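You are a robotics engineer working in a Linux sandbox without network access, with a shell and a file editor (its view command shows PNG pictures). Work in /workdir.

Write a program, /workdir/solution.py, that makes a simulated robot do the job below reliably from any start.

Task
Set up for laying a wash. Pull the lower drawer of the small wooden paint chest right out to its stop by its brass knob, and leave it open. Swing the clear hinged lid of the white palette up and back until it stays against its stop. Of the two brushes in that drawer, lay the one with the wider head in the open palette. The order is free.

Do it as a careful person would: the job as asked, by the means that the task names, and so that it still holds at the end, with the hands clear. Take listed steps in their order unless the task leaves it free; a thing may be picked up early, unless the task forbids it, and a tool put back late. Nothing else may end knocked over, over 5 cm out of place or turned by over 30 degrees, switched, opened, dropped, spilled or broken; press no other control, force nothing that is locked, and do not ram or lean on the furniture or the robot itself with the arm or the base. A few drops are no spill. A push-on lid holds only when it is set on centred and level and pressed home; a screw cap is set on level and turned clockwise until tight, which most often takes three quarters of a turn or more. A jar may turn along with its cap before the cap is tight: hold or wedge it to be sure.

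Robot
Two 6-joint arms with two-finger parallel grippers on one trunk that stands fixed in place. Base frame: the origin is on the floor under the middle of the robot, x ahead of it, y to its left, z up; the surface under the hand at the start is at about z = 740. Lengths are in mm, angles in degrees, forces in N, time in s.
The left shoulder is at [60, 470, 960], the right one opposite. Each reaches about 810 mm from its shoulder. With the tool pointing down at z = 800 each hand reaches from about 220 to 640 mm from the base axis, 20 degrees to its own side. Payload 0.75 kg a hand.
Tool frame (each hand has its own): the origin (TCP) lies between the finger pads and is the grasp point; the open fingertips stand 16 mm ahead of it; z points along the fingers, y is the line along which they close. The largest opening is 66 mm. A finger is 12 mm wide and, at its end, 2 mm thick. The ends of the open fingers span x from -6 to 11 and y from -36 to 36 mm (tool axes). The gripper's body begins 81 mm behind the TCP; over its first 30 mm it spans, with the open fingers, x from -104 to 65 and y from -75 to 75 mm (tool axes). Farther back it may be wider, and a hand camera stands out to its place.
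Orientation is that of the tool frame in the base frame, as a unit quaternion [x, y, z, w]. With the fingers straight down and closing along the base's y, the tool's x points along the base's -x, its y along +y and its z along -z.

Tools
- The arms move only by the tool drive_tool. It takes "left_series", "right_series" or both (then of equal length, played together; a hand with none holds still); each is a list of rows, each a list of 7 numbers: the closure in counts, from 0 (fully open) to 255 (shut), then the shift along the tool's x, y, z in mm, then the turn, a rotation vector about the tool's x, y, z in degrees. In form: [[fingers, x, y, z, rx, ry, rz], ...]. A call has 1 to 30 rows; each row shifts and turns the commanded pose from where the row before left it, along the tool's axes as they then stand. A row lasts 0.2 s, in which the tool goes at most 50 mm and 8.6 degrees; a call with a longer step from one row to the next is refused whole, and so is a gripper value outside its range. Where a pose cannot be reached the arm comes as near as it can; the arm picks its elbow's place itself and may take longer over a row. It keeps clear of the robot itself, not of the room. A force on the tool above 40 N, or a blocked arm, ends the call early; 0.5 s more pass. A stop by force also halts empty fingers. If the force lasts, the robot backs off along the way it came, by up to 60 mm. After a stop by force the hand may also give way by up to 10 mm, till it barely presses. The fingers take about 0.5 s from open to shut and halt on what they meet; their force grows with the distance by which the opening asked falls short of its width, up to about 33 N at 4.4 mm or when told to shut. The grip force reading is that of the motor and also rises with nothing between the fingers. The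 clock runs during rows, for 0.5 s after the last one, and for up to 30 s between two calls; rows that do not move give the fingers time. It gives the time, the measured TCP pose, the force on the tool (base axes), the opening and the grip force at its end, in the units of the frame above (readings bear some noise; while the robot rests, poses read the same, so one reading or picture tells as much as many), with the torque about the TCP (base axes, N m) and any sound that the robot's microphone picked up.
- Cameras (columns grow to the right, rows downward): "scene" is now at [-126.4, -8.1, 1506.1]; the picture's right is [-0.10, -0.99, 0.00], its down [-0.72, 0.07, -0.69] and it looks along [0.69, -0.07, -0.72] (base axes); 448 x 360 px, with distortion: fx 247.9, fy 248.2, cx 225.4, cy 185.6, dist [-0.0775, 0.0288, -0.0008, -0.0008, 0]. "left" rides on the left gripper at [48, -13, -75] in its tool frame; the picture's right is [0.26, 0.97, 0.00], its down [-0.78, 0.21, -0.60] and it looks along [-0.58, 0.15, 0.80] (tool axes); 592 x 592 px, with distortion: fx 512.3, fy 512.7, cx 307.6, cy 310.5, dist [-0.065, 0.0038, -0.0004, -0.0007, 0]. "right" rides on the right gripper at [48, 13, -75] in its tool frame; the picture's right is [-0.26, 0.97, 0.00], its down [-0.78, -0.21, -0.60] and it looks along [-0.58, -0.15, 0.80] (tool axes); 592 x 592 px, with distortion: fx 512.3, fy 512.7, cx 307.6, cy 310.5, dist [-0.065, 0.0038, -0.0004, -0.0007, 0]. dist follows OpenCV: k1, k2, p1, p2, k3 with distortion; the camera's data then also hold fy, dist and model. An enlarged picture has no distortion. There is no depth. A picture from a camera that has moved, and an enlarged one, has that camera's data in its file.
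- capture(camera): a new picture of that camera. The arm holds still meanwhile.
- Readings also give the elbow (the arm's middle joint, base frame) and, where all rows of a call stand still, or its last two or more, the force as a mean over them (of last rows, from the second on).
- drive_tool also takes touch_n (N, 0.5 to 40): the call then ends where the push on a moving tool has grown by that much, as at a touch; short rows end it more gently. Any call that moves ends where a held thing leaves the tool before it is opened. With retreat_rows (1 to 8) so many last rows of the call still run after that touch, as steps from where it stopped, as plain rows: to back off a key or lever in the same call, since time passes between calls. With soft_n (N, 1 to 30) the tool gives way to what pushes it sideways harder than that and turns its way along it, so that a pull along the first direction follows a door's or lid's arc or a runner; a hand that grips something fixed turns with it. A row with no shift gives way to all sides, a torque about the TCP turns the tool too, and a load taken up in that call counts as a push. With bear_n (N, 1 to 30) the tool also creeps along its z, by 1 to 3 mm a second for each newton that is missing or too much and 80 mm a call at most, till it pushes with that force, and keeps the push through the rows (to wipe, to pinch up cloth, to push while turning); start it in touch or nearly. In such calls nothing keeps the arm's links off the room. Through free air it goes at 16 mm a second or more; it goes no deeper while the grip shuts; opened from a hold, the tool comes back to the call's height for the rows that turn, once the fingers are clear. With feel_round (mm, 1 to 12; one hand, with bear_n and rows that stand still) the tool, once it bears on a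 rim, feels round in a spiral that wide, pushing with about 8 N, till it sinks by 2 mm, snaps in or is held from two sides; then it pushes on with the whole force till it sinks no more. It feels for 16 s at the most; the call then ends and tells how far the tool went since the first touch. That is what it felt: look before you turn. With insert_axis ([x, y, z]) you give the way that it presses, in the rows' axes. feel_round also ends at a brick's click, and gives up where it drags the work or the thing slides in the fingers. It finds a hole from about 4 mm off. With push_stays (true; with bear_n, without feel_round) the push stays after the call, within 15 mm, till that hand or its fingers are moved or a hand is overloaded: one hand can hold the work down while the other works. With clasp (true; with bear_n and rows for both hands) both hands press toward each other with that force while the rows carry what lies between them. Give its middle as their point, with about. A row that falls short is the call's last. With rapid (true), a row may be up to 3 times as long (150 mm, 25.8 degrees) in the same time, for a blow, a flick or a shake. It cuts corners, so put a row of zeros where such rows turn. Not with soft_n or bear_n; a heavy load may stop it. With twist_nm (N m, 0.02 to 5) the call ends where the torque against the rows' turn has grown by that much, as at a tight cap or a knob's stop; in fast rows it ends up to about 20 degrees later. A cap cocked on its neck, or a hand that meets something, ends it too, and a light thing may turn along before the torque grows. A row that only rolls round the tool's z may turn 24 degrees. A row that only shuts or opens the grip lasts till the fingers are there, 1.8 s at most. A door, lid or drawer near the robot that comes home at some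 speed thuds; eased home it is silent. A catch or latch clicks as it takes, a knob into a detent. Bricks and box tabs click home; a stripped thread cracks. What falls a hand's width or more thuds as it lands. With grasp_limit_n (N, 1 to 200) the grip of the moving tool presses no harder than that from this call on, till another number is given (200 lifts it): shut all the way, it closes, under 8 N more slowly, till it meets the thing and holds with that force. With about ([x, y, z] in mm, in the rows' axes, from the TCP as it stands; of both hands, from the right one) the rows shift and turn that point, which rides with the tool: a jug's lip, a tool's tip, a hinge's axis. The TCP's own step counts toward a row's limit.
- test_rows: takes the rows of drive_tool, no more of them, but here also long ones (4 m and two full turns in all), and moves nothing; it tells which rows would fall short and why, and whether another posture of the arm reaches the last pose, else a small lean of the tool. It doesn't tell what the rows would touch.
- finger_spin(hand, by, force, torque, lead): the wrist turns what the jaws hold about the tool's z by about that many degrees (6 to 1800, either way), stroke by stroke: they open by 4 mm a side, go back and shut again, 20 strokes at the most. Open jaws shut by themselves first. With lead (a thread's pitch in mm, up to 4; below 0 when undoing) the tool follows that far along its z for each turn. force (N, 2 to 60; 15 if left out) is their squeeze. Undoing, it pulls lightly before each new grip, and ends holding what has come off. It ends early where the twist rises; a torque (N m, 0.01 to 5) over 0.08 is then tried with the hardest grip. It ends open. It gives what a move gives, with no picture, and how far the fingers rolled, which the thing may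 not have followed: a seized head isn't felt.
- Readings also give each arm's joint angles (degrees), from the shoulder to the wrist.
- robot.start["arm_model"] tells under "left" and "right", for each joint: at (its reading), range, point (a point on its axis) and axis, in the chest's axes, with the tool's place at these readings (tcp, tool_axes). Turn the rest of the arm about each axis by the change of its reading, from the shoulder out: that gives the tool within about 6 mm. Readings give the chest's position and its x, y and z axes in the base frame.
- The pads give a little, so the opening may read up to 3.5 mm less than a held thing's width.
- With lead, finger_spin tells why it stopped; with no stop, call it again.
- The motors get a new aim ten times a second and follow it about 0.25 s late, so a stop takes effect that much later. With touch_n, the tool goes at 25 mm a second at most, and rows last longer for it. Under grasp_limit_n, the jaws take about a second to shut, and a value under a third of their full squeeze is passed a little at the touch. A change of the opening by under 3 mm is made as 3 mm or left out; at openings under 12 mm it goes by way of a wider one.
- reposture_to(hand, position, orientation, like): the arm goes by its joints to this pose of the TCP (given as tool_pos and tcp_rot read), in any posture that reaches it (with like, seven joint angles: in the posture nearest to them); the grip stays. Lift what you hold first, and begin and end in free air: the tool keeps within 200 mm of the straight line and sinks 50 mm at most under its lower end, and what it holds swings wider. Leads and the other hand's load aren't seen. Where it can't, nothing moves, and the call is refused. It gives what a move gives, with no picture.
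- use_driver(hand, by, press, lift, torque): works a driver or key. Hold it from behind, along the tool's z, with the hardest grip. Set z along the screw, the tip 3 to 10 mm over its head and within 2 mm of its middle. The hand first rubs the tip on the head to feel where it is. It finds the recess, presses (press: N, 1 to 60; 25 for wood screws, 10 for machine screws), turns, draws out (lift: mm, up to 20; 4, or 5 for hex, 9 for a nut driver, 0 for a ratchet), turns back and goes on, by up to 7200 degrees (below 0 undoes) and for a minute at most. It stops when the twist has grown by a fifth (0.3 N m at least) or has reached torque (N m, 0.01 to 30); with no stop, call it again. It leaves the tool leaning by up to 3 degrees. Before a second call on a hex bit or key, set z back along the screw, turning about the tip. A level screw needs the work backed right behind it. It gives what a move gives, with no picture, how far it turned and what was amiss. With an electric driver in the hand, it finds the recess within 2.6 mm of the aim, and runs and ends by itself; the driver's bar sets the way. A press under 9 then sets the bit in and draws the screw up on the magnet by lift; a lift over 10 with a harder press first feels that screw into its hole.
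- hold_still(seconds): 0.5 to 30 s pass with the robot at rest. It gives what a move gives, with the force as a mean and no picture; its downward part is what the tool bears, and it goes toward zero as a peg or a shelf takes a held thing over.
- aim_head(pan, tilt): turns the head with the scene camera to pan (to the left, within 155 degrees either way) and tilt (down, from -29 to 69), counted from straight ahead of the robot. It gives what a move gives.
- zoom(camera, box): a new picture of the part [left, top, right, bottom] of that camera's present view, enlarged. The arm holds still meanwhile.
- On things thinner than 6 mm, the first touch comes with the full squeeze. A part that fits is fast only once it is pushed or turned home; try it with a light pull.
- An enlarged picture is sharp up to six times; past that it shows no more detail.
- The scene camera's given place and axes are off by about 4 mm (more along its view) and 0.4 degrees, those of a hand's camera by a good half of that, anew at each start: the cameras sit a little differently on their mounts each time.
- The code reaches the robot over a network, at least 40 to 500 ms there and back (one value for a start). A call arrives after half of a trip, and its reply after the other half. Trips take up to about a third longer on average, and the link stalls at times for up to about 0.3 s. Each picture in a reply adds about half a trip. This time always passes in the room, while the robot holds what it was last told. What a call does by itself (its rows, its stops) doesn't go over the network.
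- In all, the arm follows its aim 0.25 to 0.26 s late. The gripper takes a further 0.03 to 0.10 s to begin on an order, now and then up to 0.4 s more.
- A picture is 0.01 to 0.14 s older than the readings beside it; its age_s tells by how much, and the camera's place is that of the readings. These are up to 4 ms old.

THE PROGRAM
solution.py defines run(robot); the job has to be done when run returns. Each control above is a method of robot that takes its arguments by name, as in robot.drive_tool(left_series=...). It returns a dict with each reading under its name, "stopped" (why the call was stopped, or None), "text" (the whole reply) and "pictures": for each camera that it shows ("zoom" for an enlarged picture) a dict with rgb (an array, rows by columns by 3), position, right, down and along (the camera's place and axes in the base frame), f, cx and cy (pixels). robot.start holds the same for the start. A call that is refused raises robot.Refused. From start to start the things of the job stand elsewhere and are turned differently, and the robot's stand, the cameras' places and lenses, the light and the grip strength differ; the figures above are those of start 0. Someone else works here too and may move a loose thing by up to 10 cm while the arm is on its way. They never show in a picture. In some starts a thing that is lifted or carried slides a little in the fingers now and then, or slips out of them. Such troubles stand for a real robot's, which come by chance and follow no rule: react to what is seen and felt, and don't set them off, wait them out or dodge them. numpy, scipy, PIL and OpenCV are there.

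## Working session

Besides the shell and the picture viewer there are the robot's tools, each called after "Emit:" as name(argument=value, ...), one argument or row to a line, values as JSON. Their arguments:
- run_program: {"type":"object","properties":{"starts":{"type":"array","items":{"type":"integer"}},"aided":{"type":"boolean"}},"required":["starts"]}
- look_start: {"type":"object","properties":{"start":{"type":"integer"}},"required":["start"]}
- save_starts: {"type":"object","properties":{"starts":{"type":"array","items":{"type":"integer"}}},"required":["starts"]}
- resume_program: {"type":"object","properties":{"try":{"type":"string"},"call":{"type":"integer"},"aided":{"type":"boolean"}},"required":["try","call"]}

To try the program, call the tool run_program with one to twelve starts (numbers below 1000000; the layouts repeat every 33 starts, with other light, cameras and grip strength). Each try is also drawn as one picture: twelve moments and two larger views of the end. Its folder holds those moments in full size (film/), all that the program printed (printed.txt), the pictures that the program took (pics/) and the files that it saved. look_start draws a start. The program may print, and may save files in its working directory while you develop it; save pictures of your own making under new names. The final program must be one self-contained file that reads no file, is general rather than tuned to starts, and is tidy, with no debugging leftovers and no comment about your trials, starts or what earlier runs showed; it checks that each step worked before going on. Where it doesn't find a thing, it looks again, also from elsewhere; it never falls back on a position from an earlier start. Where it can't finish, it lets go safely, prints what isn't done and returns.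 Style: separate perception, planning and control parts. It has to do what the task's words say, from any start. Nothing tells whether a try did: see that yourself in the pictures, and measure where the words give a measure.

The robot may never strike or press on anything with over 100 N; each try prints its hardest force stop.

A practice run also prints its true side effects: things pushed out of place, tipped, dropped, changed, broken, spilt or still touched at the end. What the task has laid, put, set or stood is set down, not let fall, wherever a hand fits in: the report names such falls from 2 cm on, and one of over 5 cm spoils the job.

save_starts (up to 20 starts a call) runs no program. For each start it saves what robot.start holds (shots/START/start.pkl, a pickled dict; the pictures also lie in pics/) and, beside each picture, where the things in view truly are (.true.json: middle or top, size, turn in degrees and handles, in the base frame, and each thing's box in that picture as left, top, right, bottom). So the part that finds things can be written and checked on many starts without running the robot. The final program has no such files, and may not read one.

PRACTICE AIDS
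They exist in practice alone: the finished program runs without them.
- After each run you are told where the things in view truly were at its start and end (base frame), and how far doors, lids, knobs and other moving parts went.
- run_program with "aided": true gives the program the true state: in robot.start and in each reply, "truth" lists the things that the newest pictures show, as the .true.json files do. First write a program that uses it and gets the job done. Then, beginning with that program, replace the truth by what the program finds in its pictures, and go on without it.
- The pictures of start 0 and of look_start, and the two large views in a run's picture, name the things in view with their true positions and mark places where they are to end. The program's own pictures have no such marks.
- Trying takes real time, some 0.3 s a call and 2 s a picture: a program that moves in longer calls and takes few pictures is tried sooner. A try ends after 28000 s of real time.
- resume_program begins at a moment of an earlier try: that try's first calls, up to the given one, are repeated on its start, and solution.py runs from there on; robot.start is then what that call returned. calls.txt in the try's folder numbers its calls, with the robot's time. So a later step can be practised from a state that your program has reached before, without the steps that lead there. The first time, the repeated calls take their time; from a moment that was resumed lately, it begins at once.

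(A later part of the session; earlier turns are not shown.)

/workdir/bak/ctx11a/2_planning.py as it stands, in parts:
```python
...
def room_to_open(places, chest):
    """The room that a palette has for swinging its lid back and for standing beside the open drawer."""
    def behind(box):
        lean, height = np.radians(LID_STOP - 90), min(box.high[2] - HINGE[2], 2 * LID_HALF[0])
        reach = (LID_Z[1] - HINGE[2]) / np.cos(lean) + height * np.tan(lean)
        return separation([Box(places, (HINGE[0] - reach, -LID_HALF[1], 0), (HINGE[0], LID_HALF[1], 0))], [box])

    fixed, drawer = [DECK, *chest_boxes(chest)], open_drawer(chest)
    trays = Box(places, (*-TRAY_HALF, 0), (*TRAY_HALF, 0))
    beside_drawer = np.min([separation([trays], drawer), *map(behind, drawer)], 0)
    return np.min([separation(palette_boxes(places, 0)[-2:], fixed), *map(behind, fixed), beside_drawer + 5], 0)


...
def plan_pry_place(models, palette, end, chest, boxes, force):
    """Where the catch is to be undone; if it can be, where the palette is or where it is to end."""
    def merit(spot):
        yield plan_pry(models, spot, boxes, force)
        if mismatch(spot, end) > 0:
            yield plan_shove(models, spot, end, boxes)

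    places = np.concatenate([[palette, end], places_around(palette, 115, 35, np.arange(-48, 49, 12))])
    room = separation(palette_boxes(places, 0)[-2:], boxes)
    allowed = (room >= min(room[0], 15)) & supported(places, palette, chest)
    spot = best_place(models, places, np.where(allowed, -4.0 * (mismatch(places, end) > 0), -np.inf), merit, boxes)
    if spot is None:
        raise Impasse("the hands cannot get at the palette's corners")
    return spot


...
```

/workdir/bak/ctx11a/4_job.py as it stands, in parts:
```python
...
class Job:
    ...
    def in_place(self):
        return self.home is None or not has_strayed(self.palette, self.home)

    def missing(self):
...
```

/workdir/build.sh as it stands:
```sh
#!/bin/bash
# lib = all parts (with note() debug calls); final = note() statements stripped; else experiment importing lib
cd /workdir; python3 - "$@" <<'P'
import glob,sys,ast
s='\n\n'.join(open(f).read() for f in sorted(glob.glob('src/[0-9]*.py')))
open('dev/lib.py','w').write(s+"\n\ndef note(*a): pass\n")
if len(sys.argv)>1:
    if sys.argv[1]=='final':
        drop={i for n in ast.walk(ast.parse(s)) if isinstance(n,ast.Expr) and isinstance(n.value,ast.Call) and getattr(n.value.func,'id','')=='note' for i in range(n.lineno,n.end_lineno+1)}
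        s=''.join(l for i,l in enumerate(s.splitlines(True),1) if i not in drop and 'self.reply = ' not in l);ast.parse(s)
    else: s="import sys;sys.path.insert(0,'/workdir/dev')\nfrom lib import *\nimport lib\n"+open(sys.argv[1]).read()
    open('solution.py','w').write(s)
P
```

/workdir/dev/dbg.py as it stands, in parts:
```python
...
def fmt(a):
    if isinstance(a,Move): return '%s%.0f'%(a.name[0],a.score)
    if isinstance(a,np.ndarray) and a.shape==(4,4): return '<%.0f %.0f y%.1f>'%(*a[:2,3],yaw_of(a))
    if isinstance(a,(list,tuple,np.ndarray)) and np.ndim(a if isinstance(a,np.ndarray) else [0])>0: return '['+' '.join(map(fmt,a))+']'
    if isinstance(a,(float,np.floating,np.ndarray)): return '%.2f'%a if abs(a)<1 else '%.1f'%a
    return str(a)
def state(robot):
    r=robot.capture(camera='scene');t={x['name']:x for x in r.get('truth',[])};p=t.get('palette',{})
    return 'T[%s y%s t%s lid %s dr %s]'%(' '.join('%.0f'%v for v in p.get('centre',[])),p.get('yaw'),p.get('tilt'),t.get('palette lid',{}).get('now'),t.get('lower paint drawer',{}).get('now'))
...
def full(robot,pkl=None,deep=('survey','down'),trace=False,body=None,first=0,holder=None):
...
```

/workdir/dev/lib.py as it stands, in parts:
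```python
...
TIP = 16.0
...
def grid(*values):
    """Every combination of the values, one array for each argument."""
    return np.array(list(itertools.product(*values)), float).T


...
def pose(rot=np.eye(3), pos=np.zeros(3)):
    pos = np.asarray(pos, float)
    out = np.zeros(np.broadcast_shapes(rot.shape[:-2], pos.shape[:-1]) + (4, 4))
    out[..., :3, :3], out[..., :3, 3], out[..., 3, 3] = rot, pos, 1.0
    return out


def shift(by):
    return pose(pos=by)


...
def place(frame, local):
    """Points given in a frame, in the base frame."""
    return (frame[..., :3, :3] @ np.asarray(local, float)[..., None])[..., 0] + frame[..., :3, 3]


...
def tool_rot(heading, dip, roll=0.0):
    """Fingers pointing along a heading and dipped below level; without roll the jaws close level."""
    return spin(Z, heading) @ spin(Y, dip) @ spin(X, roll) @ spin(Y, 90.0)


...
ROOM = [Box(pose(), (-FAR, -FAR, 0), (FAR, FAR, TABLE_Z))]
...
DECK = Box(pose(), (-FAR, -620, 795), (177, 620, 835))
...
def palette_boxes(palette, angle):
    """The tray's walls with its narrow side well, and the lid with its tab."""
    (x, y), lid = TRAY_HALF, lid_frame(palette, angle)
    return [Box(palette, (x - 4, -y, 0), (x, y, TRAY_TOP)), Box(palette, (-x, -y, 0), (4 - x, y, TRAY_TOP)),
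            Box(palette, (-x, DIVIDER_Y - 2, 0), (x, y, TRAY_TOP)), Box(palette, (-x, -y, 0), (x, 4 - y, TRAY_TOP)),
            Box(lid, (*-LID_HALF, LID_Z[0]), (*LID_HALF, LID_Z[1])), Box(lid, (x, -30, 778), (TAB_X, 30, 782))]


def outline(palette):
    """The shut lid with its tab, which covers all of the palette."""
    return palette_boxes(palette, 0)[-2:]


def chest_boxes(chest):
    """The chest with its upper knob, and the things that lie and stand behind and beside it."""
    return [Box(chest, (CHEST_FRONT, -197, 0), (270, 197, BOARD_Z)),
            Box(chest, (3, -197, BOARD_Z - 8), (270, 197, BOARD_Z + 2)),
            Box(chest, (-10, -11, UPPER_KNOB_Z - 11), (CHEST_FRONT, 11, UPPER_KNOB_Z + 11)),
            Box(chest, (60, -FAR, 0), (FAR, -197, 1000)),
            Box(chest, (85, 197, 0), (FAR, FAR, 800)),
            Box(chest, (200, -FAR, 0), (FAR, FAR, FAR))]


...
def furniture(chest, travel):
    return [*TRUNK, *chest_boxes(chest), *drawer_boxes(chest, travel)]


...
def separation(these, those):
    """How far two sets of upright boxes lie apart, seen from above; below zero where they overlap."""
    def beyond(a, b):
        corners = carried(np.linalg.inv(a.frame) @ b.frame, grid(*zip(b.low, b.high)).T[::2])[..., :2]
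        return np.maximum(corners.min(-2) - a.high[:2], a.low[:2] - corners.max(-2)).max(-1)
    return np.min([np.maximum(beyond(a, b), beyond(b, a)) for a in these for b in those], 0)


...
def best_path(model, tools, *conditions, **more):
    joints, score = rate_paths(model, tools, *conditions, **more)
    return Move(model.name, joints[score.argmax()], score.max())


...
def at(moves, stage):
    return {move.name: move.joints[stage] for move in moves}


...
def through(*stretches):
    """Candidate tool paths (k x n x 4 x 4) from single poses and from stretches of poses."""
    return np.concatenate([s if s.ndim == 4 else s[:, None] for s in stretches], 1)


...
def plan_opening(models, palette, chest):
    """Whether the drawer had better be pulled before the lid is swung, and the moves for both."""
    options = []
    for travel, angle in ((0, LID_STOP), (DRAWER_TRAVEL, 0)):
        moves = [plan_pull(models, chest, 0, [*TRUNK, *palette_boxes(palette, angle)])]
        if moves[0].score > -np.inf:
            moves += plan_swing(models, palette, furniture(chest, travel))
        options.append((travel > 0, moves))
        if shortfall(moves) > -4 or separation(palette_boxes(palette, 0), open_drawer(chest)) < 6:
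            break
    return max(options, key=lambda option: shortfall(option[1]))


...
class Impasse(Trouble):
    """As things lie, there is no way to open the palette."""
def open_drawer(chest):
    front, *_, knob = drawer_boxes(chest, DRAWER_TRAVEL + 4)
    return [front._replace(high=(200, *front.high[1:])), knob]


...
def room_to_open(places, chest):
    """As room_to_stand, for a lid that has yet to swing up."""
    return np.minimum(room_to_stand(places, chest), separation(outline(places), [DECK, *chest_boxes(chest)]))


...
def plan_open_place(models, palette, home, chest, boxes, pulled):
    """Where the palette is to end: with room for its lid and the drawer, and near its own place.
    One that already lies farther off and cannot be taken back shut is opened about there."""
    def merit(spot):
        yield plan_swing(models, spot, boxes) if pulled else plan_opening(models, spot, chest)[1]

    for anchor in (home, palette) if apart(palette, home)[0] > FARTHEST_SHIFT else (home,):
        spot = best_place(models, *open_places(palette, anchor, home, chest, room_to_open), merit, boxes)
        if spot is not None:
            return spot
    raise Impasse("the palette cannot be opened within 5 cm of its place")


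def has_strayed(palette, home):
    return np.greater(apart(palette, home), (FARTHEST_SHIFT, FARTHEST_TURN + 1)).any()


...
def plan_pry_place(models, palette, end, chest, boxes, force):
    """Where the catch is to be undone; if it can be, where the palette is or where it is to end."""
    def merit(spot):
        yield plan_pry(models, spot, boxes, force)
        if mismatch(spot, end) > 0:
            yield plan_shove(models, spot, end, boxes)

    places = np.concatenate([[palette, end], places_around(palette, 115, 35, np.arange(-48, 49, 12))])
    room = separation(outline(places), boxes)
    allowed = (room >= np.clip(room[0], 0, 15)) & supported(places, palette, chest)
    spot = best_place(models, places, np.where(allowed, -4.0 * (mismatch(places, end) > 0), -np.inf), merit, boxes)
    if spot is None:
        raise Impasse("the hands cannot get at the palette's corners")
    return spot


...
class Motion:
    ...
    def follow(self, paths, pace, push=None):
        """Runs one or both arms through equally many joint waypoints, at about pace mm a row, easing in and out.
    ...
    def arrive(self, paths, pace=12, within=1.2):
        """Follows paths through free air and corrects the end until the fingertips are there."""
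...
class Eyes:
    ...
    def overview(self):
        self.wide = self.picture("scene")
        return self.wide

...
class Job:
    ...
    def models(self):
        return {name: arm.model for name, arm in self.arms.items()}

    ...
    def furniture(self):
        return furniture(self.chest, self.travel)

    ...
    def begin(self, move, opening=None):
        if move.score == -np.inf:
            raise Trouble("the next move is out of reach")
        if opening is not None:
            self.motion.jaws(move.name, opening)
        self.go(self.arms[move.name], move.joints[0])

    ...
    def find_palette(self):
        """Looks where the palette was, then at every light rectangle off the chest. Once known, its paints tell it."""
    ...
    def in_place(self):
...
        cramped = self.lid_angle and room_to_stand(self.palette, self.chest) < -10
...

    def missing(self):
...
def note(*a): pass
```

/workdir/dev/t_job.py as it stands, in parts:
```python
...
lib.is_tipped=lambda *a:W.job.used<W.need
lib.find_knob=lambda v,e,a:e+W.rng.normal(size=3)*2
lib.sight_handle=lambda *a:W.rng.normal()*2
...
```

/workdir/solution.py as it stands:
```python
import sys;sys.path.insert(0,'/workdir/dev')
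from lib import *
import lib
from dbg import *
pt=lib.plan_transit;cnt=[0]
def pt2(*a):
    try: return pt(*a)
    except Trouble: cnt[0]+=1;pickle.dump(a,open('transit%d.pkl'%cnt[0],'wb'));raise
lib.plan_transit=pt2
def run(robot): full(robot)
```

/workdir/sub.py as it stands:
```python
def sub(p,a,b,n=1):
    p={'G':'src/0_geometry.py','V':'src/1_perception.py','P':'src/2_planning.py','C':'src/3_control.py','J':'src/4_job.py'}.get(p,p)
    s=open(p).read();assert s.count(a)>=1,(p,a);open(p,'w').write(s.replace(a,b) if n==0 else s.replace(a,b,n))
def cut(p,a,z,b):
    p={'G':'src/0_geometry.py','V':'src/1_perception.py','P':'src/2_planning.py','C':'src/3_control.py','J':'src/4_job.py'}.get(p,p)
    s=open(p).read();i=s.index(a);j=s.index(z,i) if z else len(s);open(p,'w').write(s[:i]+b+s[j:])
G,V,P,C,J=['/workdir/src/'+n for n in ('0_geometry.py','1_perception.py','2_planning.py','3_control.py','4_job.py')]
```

```bash
cd /workdir; head -60 runs/092_start6/notes.txt | cut -c1-200; echo; tail -8 runs/092_start39/notes.txt | cut -c1-200;  tail -5 runs/092_start72/notes.txt | cut -c1-200
```

```text
share 0.68 <299 363 y-73.0> <293 361 y107.1> 
share 0.69 <293 361 y107.1> <293 361 y107.1> 
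travel 0.22 0.04 
survey <293 361 y107.1> <725 296 y50.0> 0 -2.0 #16 T[291 366 756 y107.0 t0 lid -0.0 dr 0.0]
confirm 0.69 1.7 1.6 
confirm level 0.03 
cal 0.78 
share 0.68 <293 362 y107.4> <293 362 y107.4> 
travel 0.22 0.05 
survey <293 362 y107.4> <726 297 y50.0> 0 -2.0 #61 T[292 366 756 y107.0 t0 lid -0.0 dr 0.0]
confirm 0.69 0.58 0.36 
confirm level 0.01 
cal 0.95 
share 0.68 <294 362 y107.4> <294 362 y107.5> 
travel 0.22 0.05 
survey <294 362 y107.5> <726 297 y50.0> 0 -2.0 #92 T[292 367 756 y107.0 t0 lid -0.0 dr 0.0]
confirm 0.68 0.35 0.17 
confirm level 0.04 
knob l-5 [3.2 3.8 -0.92] 
pulling 2 15.6 2.2 20.2 
pulling 3 56.0 2.2 20.2 
pulling 4 99.2 2.2 20.2 
pulling 5 137.7 2.2 20.2 
pulling 6 142.0 2.2 20.2 
pulling 7 145.5 2.2 20.2 
pulling 8 149.0 2.2 20.2 
pulling 9 152.7 2.2 20.2 
pulling 10 155.2 2.2 20.2 
TROUBLE the drawer has not come to its stop <work_on_lid make_way pull draw_to_stop> #124 
share 0.68 <294 362 y107.5> <294 362 y107.5> 
travel 0.20 0.02 
survey <294 362 y107.5> <724 298 y50.0> 0 157.0 #135 T[292 367 756 y107.0 t0 lid -0.0 dr 155.0]
confirm 0.68 0.25 0.20 
confirm level 0.02 
knob l19 [1.8 7.3 0.01] 
pulling 2 152.6 0.00 19.4 
pulling 3 152.3 0.00 19.4 
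pulling 4 152.3 0.00 19.4 
pulling 5 152.3 0.00 19.4 
pulling 6 152.3 0.00 19.4 
pulling 7 152.3 0.00 19.4 
share 0.66 <294 363 y107.5> <294 363 y107.6> 
travel 0.20 0.02 
stop 156.0 156.0 
survey <294 363 y107.6> <724 298 y50.0> 0 156.0 #171 T[292 367 756 y107.0 t0 lid -0.0 dr 155.0]
shove <333 233 y107.1> [l-12] 
confirm 0.67 0.12 0.40 
confirm level 0.07 
confirm 0.68 0.10 0.46 
confirm level 0.03 
tab [0.77 5.5 -0.06] 
hold 59.4 
TROUBLE stopped in row 7 (left hand): the force on the tool passed its limit a <work_on_lid make_way shove drag arrive follow _send> #183 
share 0.69 <294 363 y107.5> <294 363 y107.6> 
travel 0.19 0.02 
stop 158.0 156.0 
survey <294 363 y107.6> <724 298 y50.0> 0 158.0 #193 T[292 367 756 y107.0 t0 lid -0.0 dr 155.0]
shove <333 233 y107.1> [l-12] 
confirm 0.68 0.20 0.43 
confirm level 0.04 

survey <283 367 y107.4> <711 302 y49.2> 0 -3.0 #59 T[292 366 756 y107.0 t0 lid -0.0 dr 0.0]
confirm 0.68 0.41 0.52 
confirm level 0.03 
cal 0.96 
share 0.68 <284 368 y107.3> <283 367 y107.4> 
travel 0.21 0.03 
survey <283 367 y107.4> <710 301 y49.2> 0 -3.0 #90 T[292 367 756 y107.0 t0 lid -0.0 dr 0.0]
TROUBLE there is no place where the palette can be opened <work_on_lid make_way plan_spare_site> #91 
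cal 0.93 
share 0.52 <315 371 y-72.9> <315 371 y-72.9> 
travel 0.23 0.04 
survey <315 371 y-72.9> <712 294 y49.7> 0 -3.0 #79 T[292 367 756 y107.0 t0 lid -0.0 dr 0.0]
TROUBLE there is no place where the palette can be opened <work_on_lid make_way plan_spare_site> #80 
```

View /workdir/runs/092_start6/film.png

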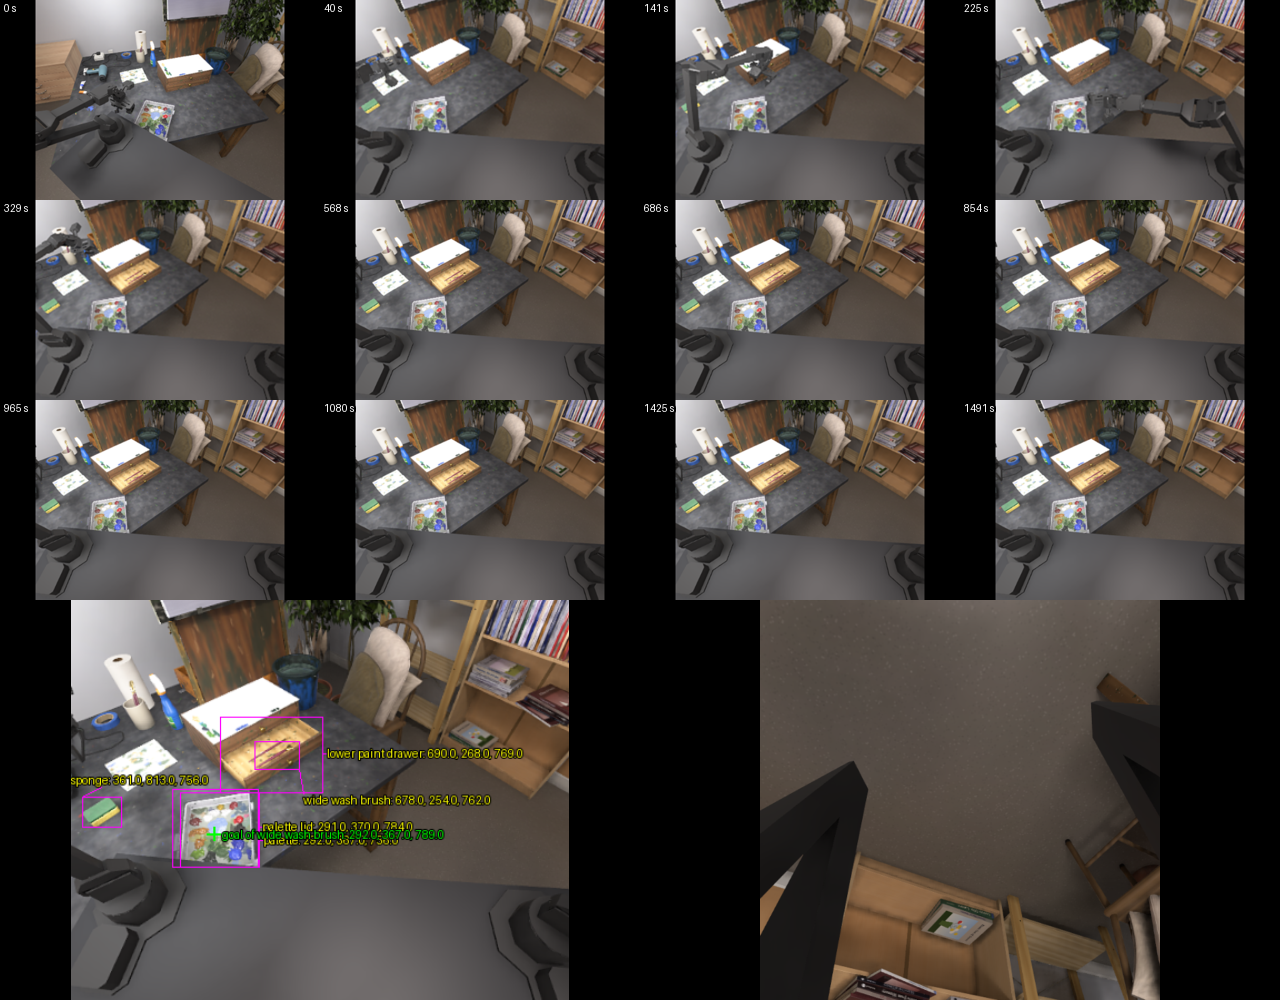

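```bash
cd /workdir; sed -n 168,184p runs/092_start6/calls.txt | tr '\n' ';'; ls runs/092_start6/*.pkl | tr '\n' ' '; cat > dev/e_pin.py <<'E'
from dbg import *
def body(j,note):
    r=j.motion.robot;j.eyes.overview()
    j.palette=j.find_palette();p=j.palette;B=j.furniture();m=j.models['left']
    def show(tag,n='left'):
        a=j.arms[n];print(tag,'tip',place(np.linalg.inv(p),place(a.tool,TIP*Z)).round(1),'F',j.motion.reply[n+'_contact_force'],state(r),flush=True)
    # closed fingertips push the free end of the tray, far from the deck, sideways
    for name,spot,way in (('front edge, far end',(122,-130,778),(-1,0,0)),('rear edge, far end',(-128,-140,778),(1,0,0))):
        heading,dip,roll=grid(np.arange(0,360,30),(90,75),(0,))
        on=pose(tool_rot(heading,dip,roll),np.array(spot,float))@shift(-TIP*Z)
        w=np.array(way,float)
        tools=p@through(shift(70*Z-8*w)@on,shift(-8*w)@on,*[shift(d*w)@on for d in (0,5,10,15,20,25)],shift(-8*w)@on,shift(70*Z-8*w)@on)
        mv=best_path(m,tools,0,B,ROOM);print(name,fmt(mv))
        if mv.score==-np.inf: continue
        j.begin(mv,0);j.motion.arrive(at([mv],1));show('off')
        try:
            for s in range(2,8): j.motion.follow(at([mv],s),2);show(s)
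        except Trouble as x: print(x);show('stop')
        j.motion.arrive(at([mv],[-2,-1]),6,within=10);show('up')
def run(robot): full(robot,'092_start6/job171.pkl',body=body)
E
./build.sh dev/e_pin.py
```

```text
168 407.0 s zoom;169 407.3 s zoom;170 407.5 s zoom;171 407.7 s zoom;172 407.9 s capture;173 414.1 s drive_tool;174 417.2 s drive_tool;175 421.0 s drive_tool;176 421.1 s zoom;177 426.5 s drive_tool;178 428.7 s drive_tool;179 428.8 s zoom;180 433.6 s drive_tool;181 438.9 s drive_tool;182 440.3 s drive_tool;183 442.4 s drive_tool;184 443.8 s drive_tool;runs/092_start6/job136.pkl runs/092_start6/job17.pkl runs/092_start6/job172.pkl runs/092_start6/job194.pkl runs/092_start6/job216.pkl runs/092_start6/job238.pkl runs/092_start6/job262.pkl runs/092_start6/job286.pkl runs/092_start6/job309.pkl runs/092_start6/job331.pkl runs/092_start6/job353.pkl runs/092_start6/job375.pkl runs/092_start6/job397.pkl runs/092_start6/job419.pkl runs/092_start6/job442.pkl runs/092_start6/job464.pkl runs/092_start6/job485.pkl runs/092_start6/job509.pkl runs/092_start6/job532.pkl runs/092_start6/job554.pkl runs/092_start6/job576.pkl runs/092_start6/job600.pkl runs/092_start6/job62.pkl runs/092_start6/job93.pkl 
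```

Emit:
resume_program(
  try="092_start6",
  call=170,
  aided=true,
)

```text
start 6: the program crashed; ended at 408 s after 1 calls; force stops 0; side effects: none; picture: runs/093_start6/film.png
truly, at the start (base frame, mm): lower paint drawer middle [796.0, 385.0, 769.0], slid to 0.0 (shut 0.0, open 155.0); palette lid middle [290.0, 368.0, 784.0], turned to -0.0 degrees (shut 0.0, open 109.0); palette middle [291.0, 366.0, 756.0], turned 107.0 degrees
truly, at the end (base frame, mm): lower paint drawer middle [690.0, 268.0, 769.0], slid to 155.0 (shut 0.0, open 155.0); palette lid middle [291.0, 370.0, 784.0], turned to -0.0 degrees (shut 0.0, open 109.0); wide wash brush middle [678.0, 254.0, 762.0], turned -41.0 degrees; palette middle [292.0, 367.0, 756.0], turned 107.0 degrees; sponge middle [361.0, 813.0, 756.0]
truly, parts that move: lower paint drawer slides from 0 (shut) to 155 (open) mm: 0 at the start, 0 to 155 on the way, 155 at the end; palette lid turns from 0 (shut) to 109 (open) degrees: -0 at the start, -0 to -0 on the way, -0 at the end; upper paint drawer slides from 0 (shut) to 155 (open) mm: 0 at the start, 0 to 0 on the way, 0 at the end
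Traceback (most recent call last):
  File "solution.py", line 23, in run
    def run(robot): full(robot,'092_start6/job171.pkl',body=body)
                    ~~~~^^^^^^^^^^^^^^^^^^^^^^^^^^^^^^^^^^^^^^^^^
  File "/workdir/dev/dbg.py", line 66, in full
    if body: body(Job(R()),note)
                  ~~~^^^^^
  File "/workdir/dev/dbg.py", line 43, in i2
    d,ms=pickle.load(open('/workdir/runs/'+pkl,'rb'));vars(self).update(d)
                     ~~~~^^^^^^^^^^^^^^^^^^^^^^^^^^^
FileNotFoundError: [Errno 2] No such file or directory: '/workdir/runs/092_start6/job171.pkl'
```

```bash
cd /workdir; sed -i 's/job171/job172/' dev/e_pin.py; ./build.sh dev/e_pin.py
```

```text
(no output)
```

Emit:
resume_program(
  try="092_start6",
  call=170,
  aided=true,
)

```text
start 6: the program ran to its end; ended at 497 s after 45 calls; force stops 1, the hardest at 40 N; side effects: none; picture: runs/094_start6/film.png
truly, at the start (base frame, mm): lower paint drawer middle [796.0, 385.0, 769.0], slid to 0.0 (shut 0.0, open 155.0); palette lid middle [290.0, 368.0, 784.0], turned to -0.0 degrees (shut 0.0, open 109.0); palette middle [291.0, 366.0, 756.0], turned 107.0 degrees
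truly, at the end (base frame, mm): lower paint drawer middle [690.0, 268.0, 769.0], slid to 155.0 (shut 0.0, open 155.0); palette lid middle [291.0, 370.0, 784.0], turned to -0.0 degrees (shut 0.0, open 109.0); wide wash brush middle [678.0, 254.0, 762.0], turned -41.0 degrees; palette middle [292.0, 367.0, 756.0], turned 107.0 degrees; foliage brush middle [711.0, 292.0, 761.0], turned -41.0 degrees; upper paint drawer middle [792.0, 384.0, 835.0], slid to 0.0 (shut 0.0, open 155.0); test board middle [804.0, 401.0, 890.0], turned -131.0 degrees; paint chest middle [813.0, 409.0, 814.0], turned -131.0 degrees
truly, parts that move: lower paint drawer slides from 0 (shut) to 155 (open) mm: 0 at the start, 0 to 155 on the way, 155 at the end; palette lid turns from 0 (shut) to 109 (open) degrees: -0 at the start, -0 to -0 on the way, -0 at the end; upper paint drawer slides from 0 (shut) to 155 (open) mm: 0 at the start, 0 to 0 on the way, 0 at the end
front edge, far end l25
off tip [ 129.  -129.7  778.2] F [-2.0, 1.3, -0.6] T[292 367 756 y107.0 t0 lid -0.0 dr 155.0]
2 tip [ 122.7 -131.5  778.6] F [5.8, 0.6, -0.8] T[292 367 756 y107.0 t0 lid -0.0 dr 155.0]
3 tip [ 119.8 -126.7  776.5] F [-7.4, 1.7, -1.3] T[292 367 756 y107.0 t0 lid -0.0 dr 155.0]
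4 tip [ 119.6 -127.3  776.5] F [-18.6, 8.6, -0.8] T[292 367 756 y107.0 t0 lid -0.0 dr 155.0]
5 tip [ 119.9 -127.5  776.5] F [-11.4, 23.8, 3.3] T[292 367 756 y107.0 t0 lid -0.0 dr 155.0]
stopped in row 7 (left hand): the force on the tool passed its limit at 40 N (the readings are from after the stop); the commanded pose is now the measured one
stop tip [ 121.2 -126.8  776.9] F [-0.1, 0.4, -0.1] T[292 367 756 y107.0 t0 lid -0.0 dr 155.0]
up tip [ 129.2 -134.8  852.3] F [0.5, 1.5, -2.0] T[292 367 756 y107.0 t0 lid -0.0 dr 155.0]
rear edge, far end l24
off tip [-135.4 -139.8  778.1] F [4.1, -1.9, -0.9] T[292 367 756 y107.0 t0 lid -0.0 dr 155.0]
2 tip [-128.8 -139.4  777.2] F [3.1, -1.9, -1.3] T[292 367 756 y107.0 t0 lid -0.0 dr 155.0]
3 tip [-123.3 -140.6  779.6] F [3.5, -3.6, -2.5] T[292 367 756 y107.0 t0 lid -0.0 dr 155.0]
4 tip [-118.3 -141.1  777.6] F [2.3, -2.0, 0.0] T[292 367 756 y107.0 t0 lid -0.0 dr 155.0]
5 tip [-115.4 -139.4  778.7] F [0.5, -2.8, -1.5] T[292 367 756 y107.0 t0 lid -0.0 dr 155.0]
6 tip [-114.5 -139.   779.8] F [-1.7, -5.3, -5.6] T[292 367 756 y107.0 t0 lid -0.0 dr 155.0]
7 tip [-114.  -138.6  780.7] F [6.9, -12.8, -8.3] T[292 367 756 y107.0 t0 lid -0.0 dr 155.0]
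up tip [-134.1 -139.7  847.5] F [-0.2, 0.1, -1.6] T[292 367 756 y107.0 t0 lid -0.0 dr 155.0]
```

```bash
cd /workdir; mkdir -p bak/ctx11_L6try; cp src/* bak/ctx11_L6try/; cp bak/ctx11a/* src/
cat > /tmp/e.py <<'E'
import sys;sys.path.insert(0,'/workdir')
from sub import *
sub(P,'''def chest_boxes(chest):''','''def outline(palette):
    """The shut lid with its tab, which covers all of the palette."""
    return palette_boxes(palette, 0)[-2:]


def chest_boxes(chest):''')
sub(P,'separation(palette_boxes(places, 0)[-2:], boxes)','separation(outline(places), boxes)')
sub(P,'separation(palette_boxes(places, 0)[-2:], fixed)','separation(outline(places), fixed)')
sub(P,'separation(palette_boxes(palette, 0), open_drawer(chest))','separation(outline(palette), open_drawer(chest))')
sub(P,'''    for anchor in (home, palette) if''','''    if separation(outline(palette), [DECK]) < -25:
        raise Impasse("the palette is wedged under the robot's deck")
    for anchor in (home, palette) if''')
sub(J,'''        return self.home is None or not has_strayed(self.palette, self.home)
''','''        """Whether the palette lies near its own place, and its lid, if open, leans on nothing."""
        cramped = self.lid_angle and room_to_open(self.palette, self.chest) < -10
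        return self.home is None or not (cramped or has_strayed(self.palette, self.home))
''')
E
python3 /tmp/e.py; ./build.sh; cd dev; sed -i 's/lib.find_knob=lambda v,e,a:/lib.find_knob=lambda v,e:/' t_job.py; export OMP_NUM_THREADS=1; time K=2 timeout 570 python3 t_job.py $(seq 0 32) 2>&1 | cut -c1-170
```

```text
 0/0 ( -36   11 -15) b-52,46,-87 shove pry pry pry shove pull swing Done. 13s transit0.2
 0/1 ( -40   17 -15) b-62,29,-92 shove pry pull swing Done. 8s transit0.2
 1/0 (  14    8   1) b-58,69,-85 pry pry shove swing pull over Done. 32s transit0.3
 1/1 (   6   -1  -0) b-52,29,-92 pry swing pull over Done. 28s transit0.1
 2/0 (  -4    4  11) b-59,29,-89 shove pry swing pull Done. 8s transit0.1
 2/1 (   7   -1  10) b-60,-11,-88 shove pry swing pull over Done. 32s transit0.3
 3/0 (  -2   -2  -9) b-53,29,-87 shove pry swing pull over Done. 35s transit0.3
 3/1 (  -0    1 -12) b-55,-18,-86 shove pry swing pull over Done. 33s transit0.6
 4/0 (  27   -0  19) b-67,23,-92 shove pry pry shove swing pull Done. 77s transit0.1
 4/1 (  32   -8  23) b-58,29,-86 shove pry swing pull Done. 42s transit0.1
 5/0 (   6    6 -10) b-54,9,-90 pry pry shove swing pull over Done. 43s transit0.2
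 5/1 (  -3   -4 -11) b-50,29,-86 pry pry pry shove swing pull over Done. 47s transit0.3
 6/0 (   0    0   0) b-51,29,-88 TROUBLE[the palette is wedged under the robot's deck <unlatch plan_open_place>] Not done: the lid is not open; the drawer is not at its s
 6/1 (   0    0   0) b-58,43,-86 TROUBLE[the palette is wedged under the robot's deck <unlatch plan_open_place>] Not done: the lid is not open; the drawer is not at its s
 7/0 (  -3  -36  21) b-68,29,-86 shove pry swing pull over Done. 46s transit0.6
 7/1 (  12   15 -15) b-64,29,-86 shove pry shove swing pull over Done. 53s transit0.3
 8/0 (   0    0   0) b-52,29,-94 TROUBLE[the palette has no room to stand open beside the open drawer within 5 cm of its place <unlatch plan_open_place>] Not done: the li
 8/1 (   0    0   0) b-59,14,-86 TROUBLE[the palette has no room to stand open beside the open drawer within 5 cm of its place <unlatch plan_open_place>] Not done: the li
 9/0 ( -28   38  14) b-60,71,-87 pry shove swing pull Done. 9s transit0.3
 9/1 ( -31   37  16) b-67,70,-89 pry shove pry shove swing pull Done. 16s transit0.4
10/0 (  -5   22   1) b-66,29,-90 pry shove swing pull Done. 5s transit0.1
10/1 ( -21    6   3) b-66,29,-94 pry pry shove pry swing pull Done. 11s transit0.1
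11/0 (  -7    3  11) b-59,29,-93 shove pry swing pull over Done. 34s transit0.3
11/1 (  -1   -1   1) b-59,58,-90 pry swing pull over Done. 31s transit1.5
12/0 (  -4    3   1) b-63,9,-92 pry pry swing pull over Done. 30s transit0.3
12/1 (  -3   -6   2) b-58,41,-90 pry pry pry swing pull over Done. 31s transit0.3
13/0 (   9   25 -19) b-60,94,-89 pry shove swing pull over Done. 26s transit0.4
13/1 (  11   34 -22) b-52,75,-94 pry shove swing pull over Done. 27s transit0.1
14/0 (  14   -8  -0) b-56,29,-93 pry shove swing pull over Done. 21s transit0.2
14/1 (   8   10  -7) b-62,29,-89 pry pry pry shove swing pull over Done. 31s transit0.2
15/0 (   3   -3   3) b-56,29,-92 pry swing pull over Done. 28s transit0.1
15/1 ( -18  -11   4) b-65,29,-93 pry shove pry pry swing pull over Done. 39s transit0.3
16/0 ( -13   16  -0) b-54,-27,-91 pry shove swing pull Done. 11s transit0.3
16/1 (  -7   17 -14) b-64,29,-89 pry shove swing pull Done. 11s transit0.1
17/0 (  31    0  24) b-53,-17,-95 shove pry swing pull Done. 26s transit0.1
17/1 (  26  -18  21) b-68,29,-87 shove pry pry pry swing pull Done. 28s transit0.1
18/0 (  -8   -7  -2) b-53,29,-93 pry pry pry swing pull over Done. 23s transit0.2
18/1 (  -3   -5  -3) b-68,8,-93 pry pry pry swing pull over Done. 22s transit0.1
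19/0 (  -8   22  -1) b-53,29,-93 pry shove pry swing pull Done. 9s transit0.3
19/1 (  -4   18  -1) b-57,29,-94 pry shove swing pull Done. 6s transit0.8
20/0 (   4    9  21) b-65,90,-89 shove pry shove swing pull over Done. 35s transit0.1
20/1 (   3   -1  23) b-63,29,-91 shove pry swing pull over Done. 28s transit0.1
21/0 (  -2    5 -12) b-63,29,-95 shove pry pry pry shove swing pull Done. 15s transit0.1
21/1 (  -9    5 -12) b-59,-13,-92 shove pry shove swing pull Done. 11s transit0.1
22/0 ( -13   39  22) b-66,29,-91 pry shove swing pull Done. 8s transit0.1
22/1 ( -15   41  20) b-52,29,-88 pry pry pry shove swing pull Done. 13s transit0.1
23/0 (   1   35 -25) b-62,29,-92 shove pry swing pull Done. 6s transit0.1
23/1 (   2   41 -24) b-52,80,-92 shove pry shove swing pull Done. 9s transit0.1
real	9m30.022s
user	0m0.439s
sys	0m0.080s
```

```bash
cd /workdir; pgrep -af t_job; mkdir -p bak/ctx11b; cp src/* bak/ctx11b/; cat dev/t_eight.py
```

```text
from t_all import *
p,c=frames(8)
places=places_around(p,46,4,np.arange(-26,27,2))
mid=c@shift(140*X)
def room(places,chest):
    def behind(box):
        lean, height = np.radians(LID_STOP - 90), min(box.high[2] - HINGE[2], 2 * LID_HALF[0])
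        reach = (LID_Z[1] - HINGE[2]) / np.cos(lean) + height * np.tan(lean)
        return separation([Box(places, (HINGE[0] - reach, -LID_HALF[1], 0), (HINGE[0], LID_HALF[1], 0))], [box])
    fixed, drawer = [DECK, *chest_boxes(chest)[:3]], open_drawer(chest)
    trays = Box(places, (*-TRAY_HALF, 0), (*TRAY_HALF, 0))
    return np.min([separation([trays], drawer), *map(behind, drawer), *map(behind, fixed)], 0)
best={}
for m in places_around(mid,46,9,np.arange(-28,29,4)):
    ch=m@shift(-140*X);cs=place(np.linalg.inv(c)@ch,points(262,[-195,195],0));back=cs[:,0].max()-262
    r=room(places,ch);k=max(int(np.ceil(back/10)),0)
    if r.max()>best.get(k,(-999,))[0]: best[k]=(round(r.max()),rel(m,mid),rel(places[r.argmax()],p))
for k in sorted(best): print('back<=',10*k,best[k])
```

View /workdir/runs/090_start239/film.png

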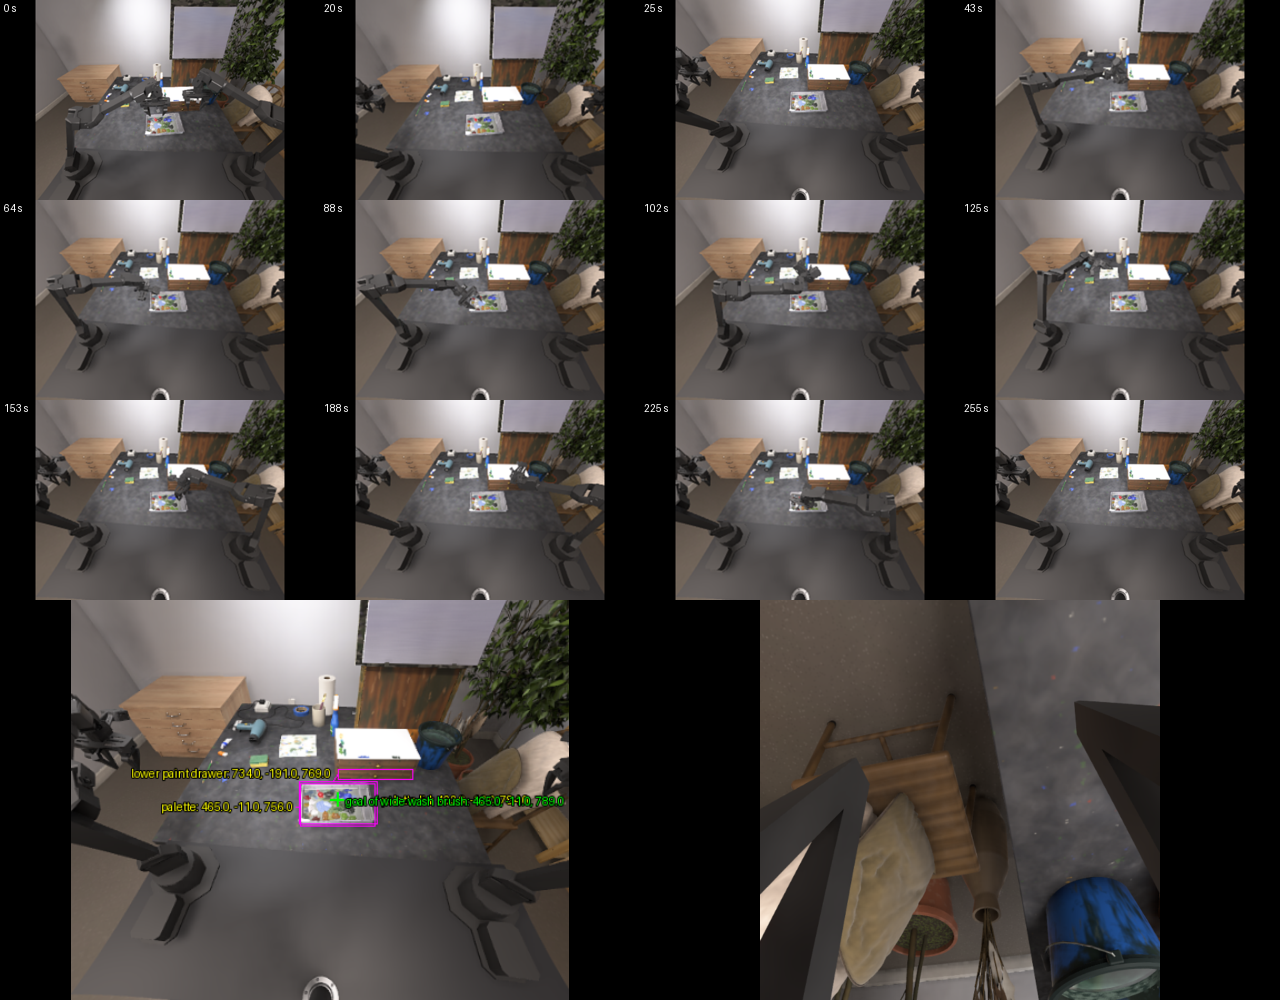

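```bash
cd /workdir; ./build.sh final; python3 -c "import ast;ast.parse(open('solution.py').read())"; awk 'length>120' solution.py | wc -l; grep -c "note(" solution.py; python3 -m pyflakes solution.py 2>/dev/null; diff solution.py bak/solution_ctx10a.py; cp solution.py bak/solution_ctx11b.py
```

```text
0
0
369c369
<     """How strong the colour is at each place on the tray's floor; NaN where the picture is overexposed."""
---
>     """How strong the colour is at each place on the tray's floor."""
371,373c371
<     rgb = np.nan_to_num(view.colours(spots))
<     burnt = cv2.GaussianBlur(np.float32(rgb.max(-1) > 245), (0, 0), 3) > 0.1
<     return np.where(burnt, np.nan, np.log(cv2.GaussianBlur(rgb, (0, 0), 3) + 15).std(-1))
---
>     return np.log(cv2.GaussianBlur(np.nan_to_num(view.colours(spots)), (0, 0), 3) + 15).std(-1)
378,379c376
<     shown = np.isfinite(now + veiled)
<     paints = shown & (veiled > np.percentile(veiled[shown], 60))
---
>     paints = veiled > np.percentile(veiled, 60)
657,661d653
< def outline(palette):
<     """The shut lid with its tab, which covers all of the palette."""
<     return palette_boxes(palette, 0)[-2:]
< 
< 
1009c1001
<         if shortfall(moves) > -4 or separation(outline(palette), open_drawer(chest)) < 6:
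---
>         if shortfall(moves) > -4 or separation(palette_boxes(palette, 0), open_drawer(chest)) < 6:
1047c1039
<     return np.min([separation(outline(places), fixed), *map(behind, fixed), beside_drawer + 5], 0)
---
>     return np.min([separation(palette_boxes(places, 0)[-2:], fixed), *map(behind, fixed), beside_drawer + 5], 0)
1103,1104d1094
<     if separation(outline(palette), [DECK]) < -25:
<         raise Impasse("the palette is wedged under the robot's deck")
1129c1119
<     room = separation(outline(places), boxes)
---
>     room = separation(palette_boxes(places, 0)[-2:], boxes)
1917,1919c1907
<         """Whether the palette lies near its own place, and its lid, if open, leans on nothing."""
<         cramped = self.lid_angle and room_to_open(self.palette, self.chest) < -10
<         return self.home is None or not (cramped or has_strayed(self.palette, self.home))
---
>         return self.home is None or not has_strayed(self.palette, self.home)
```

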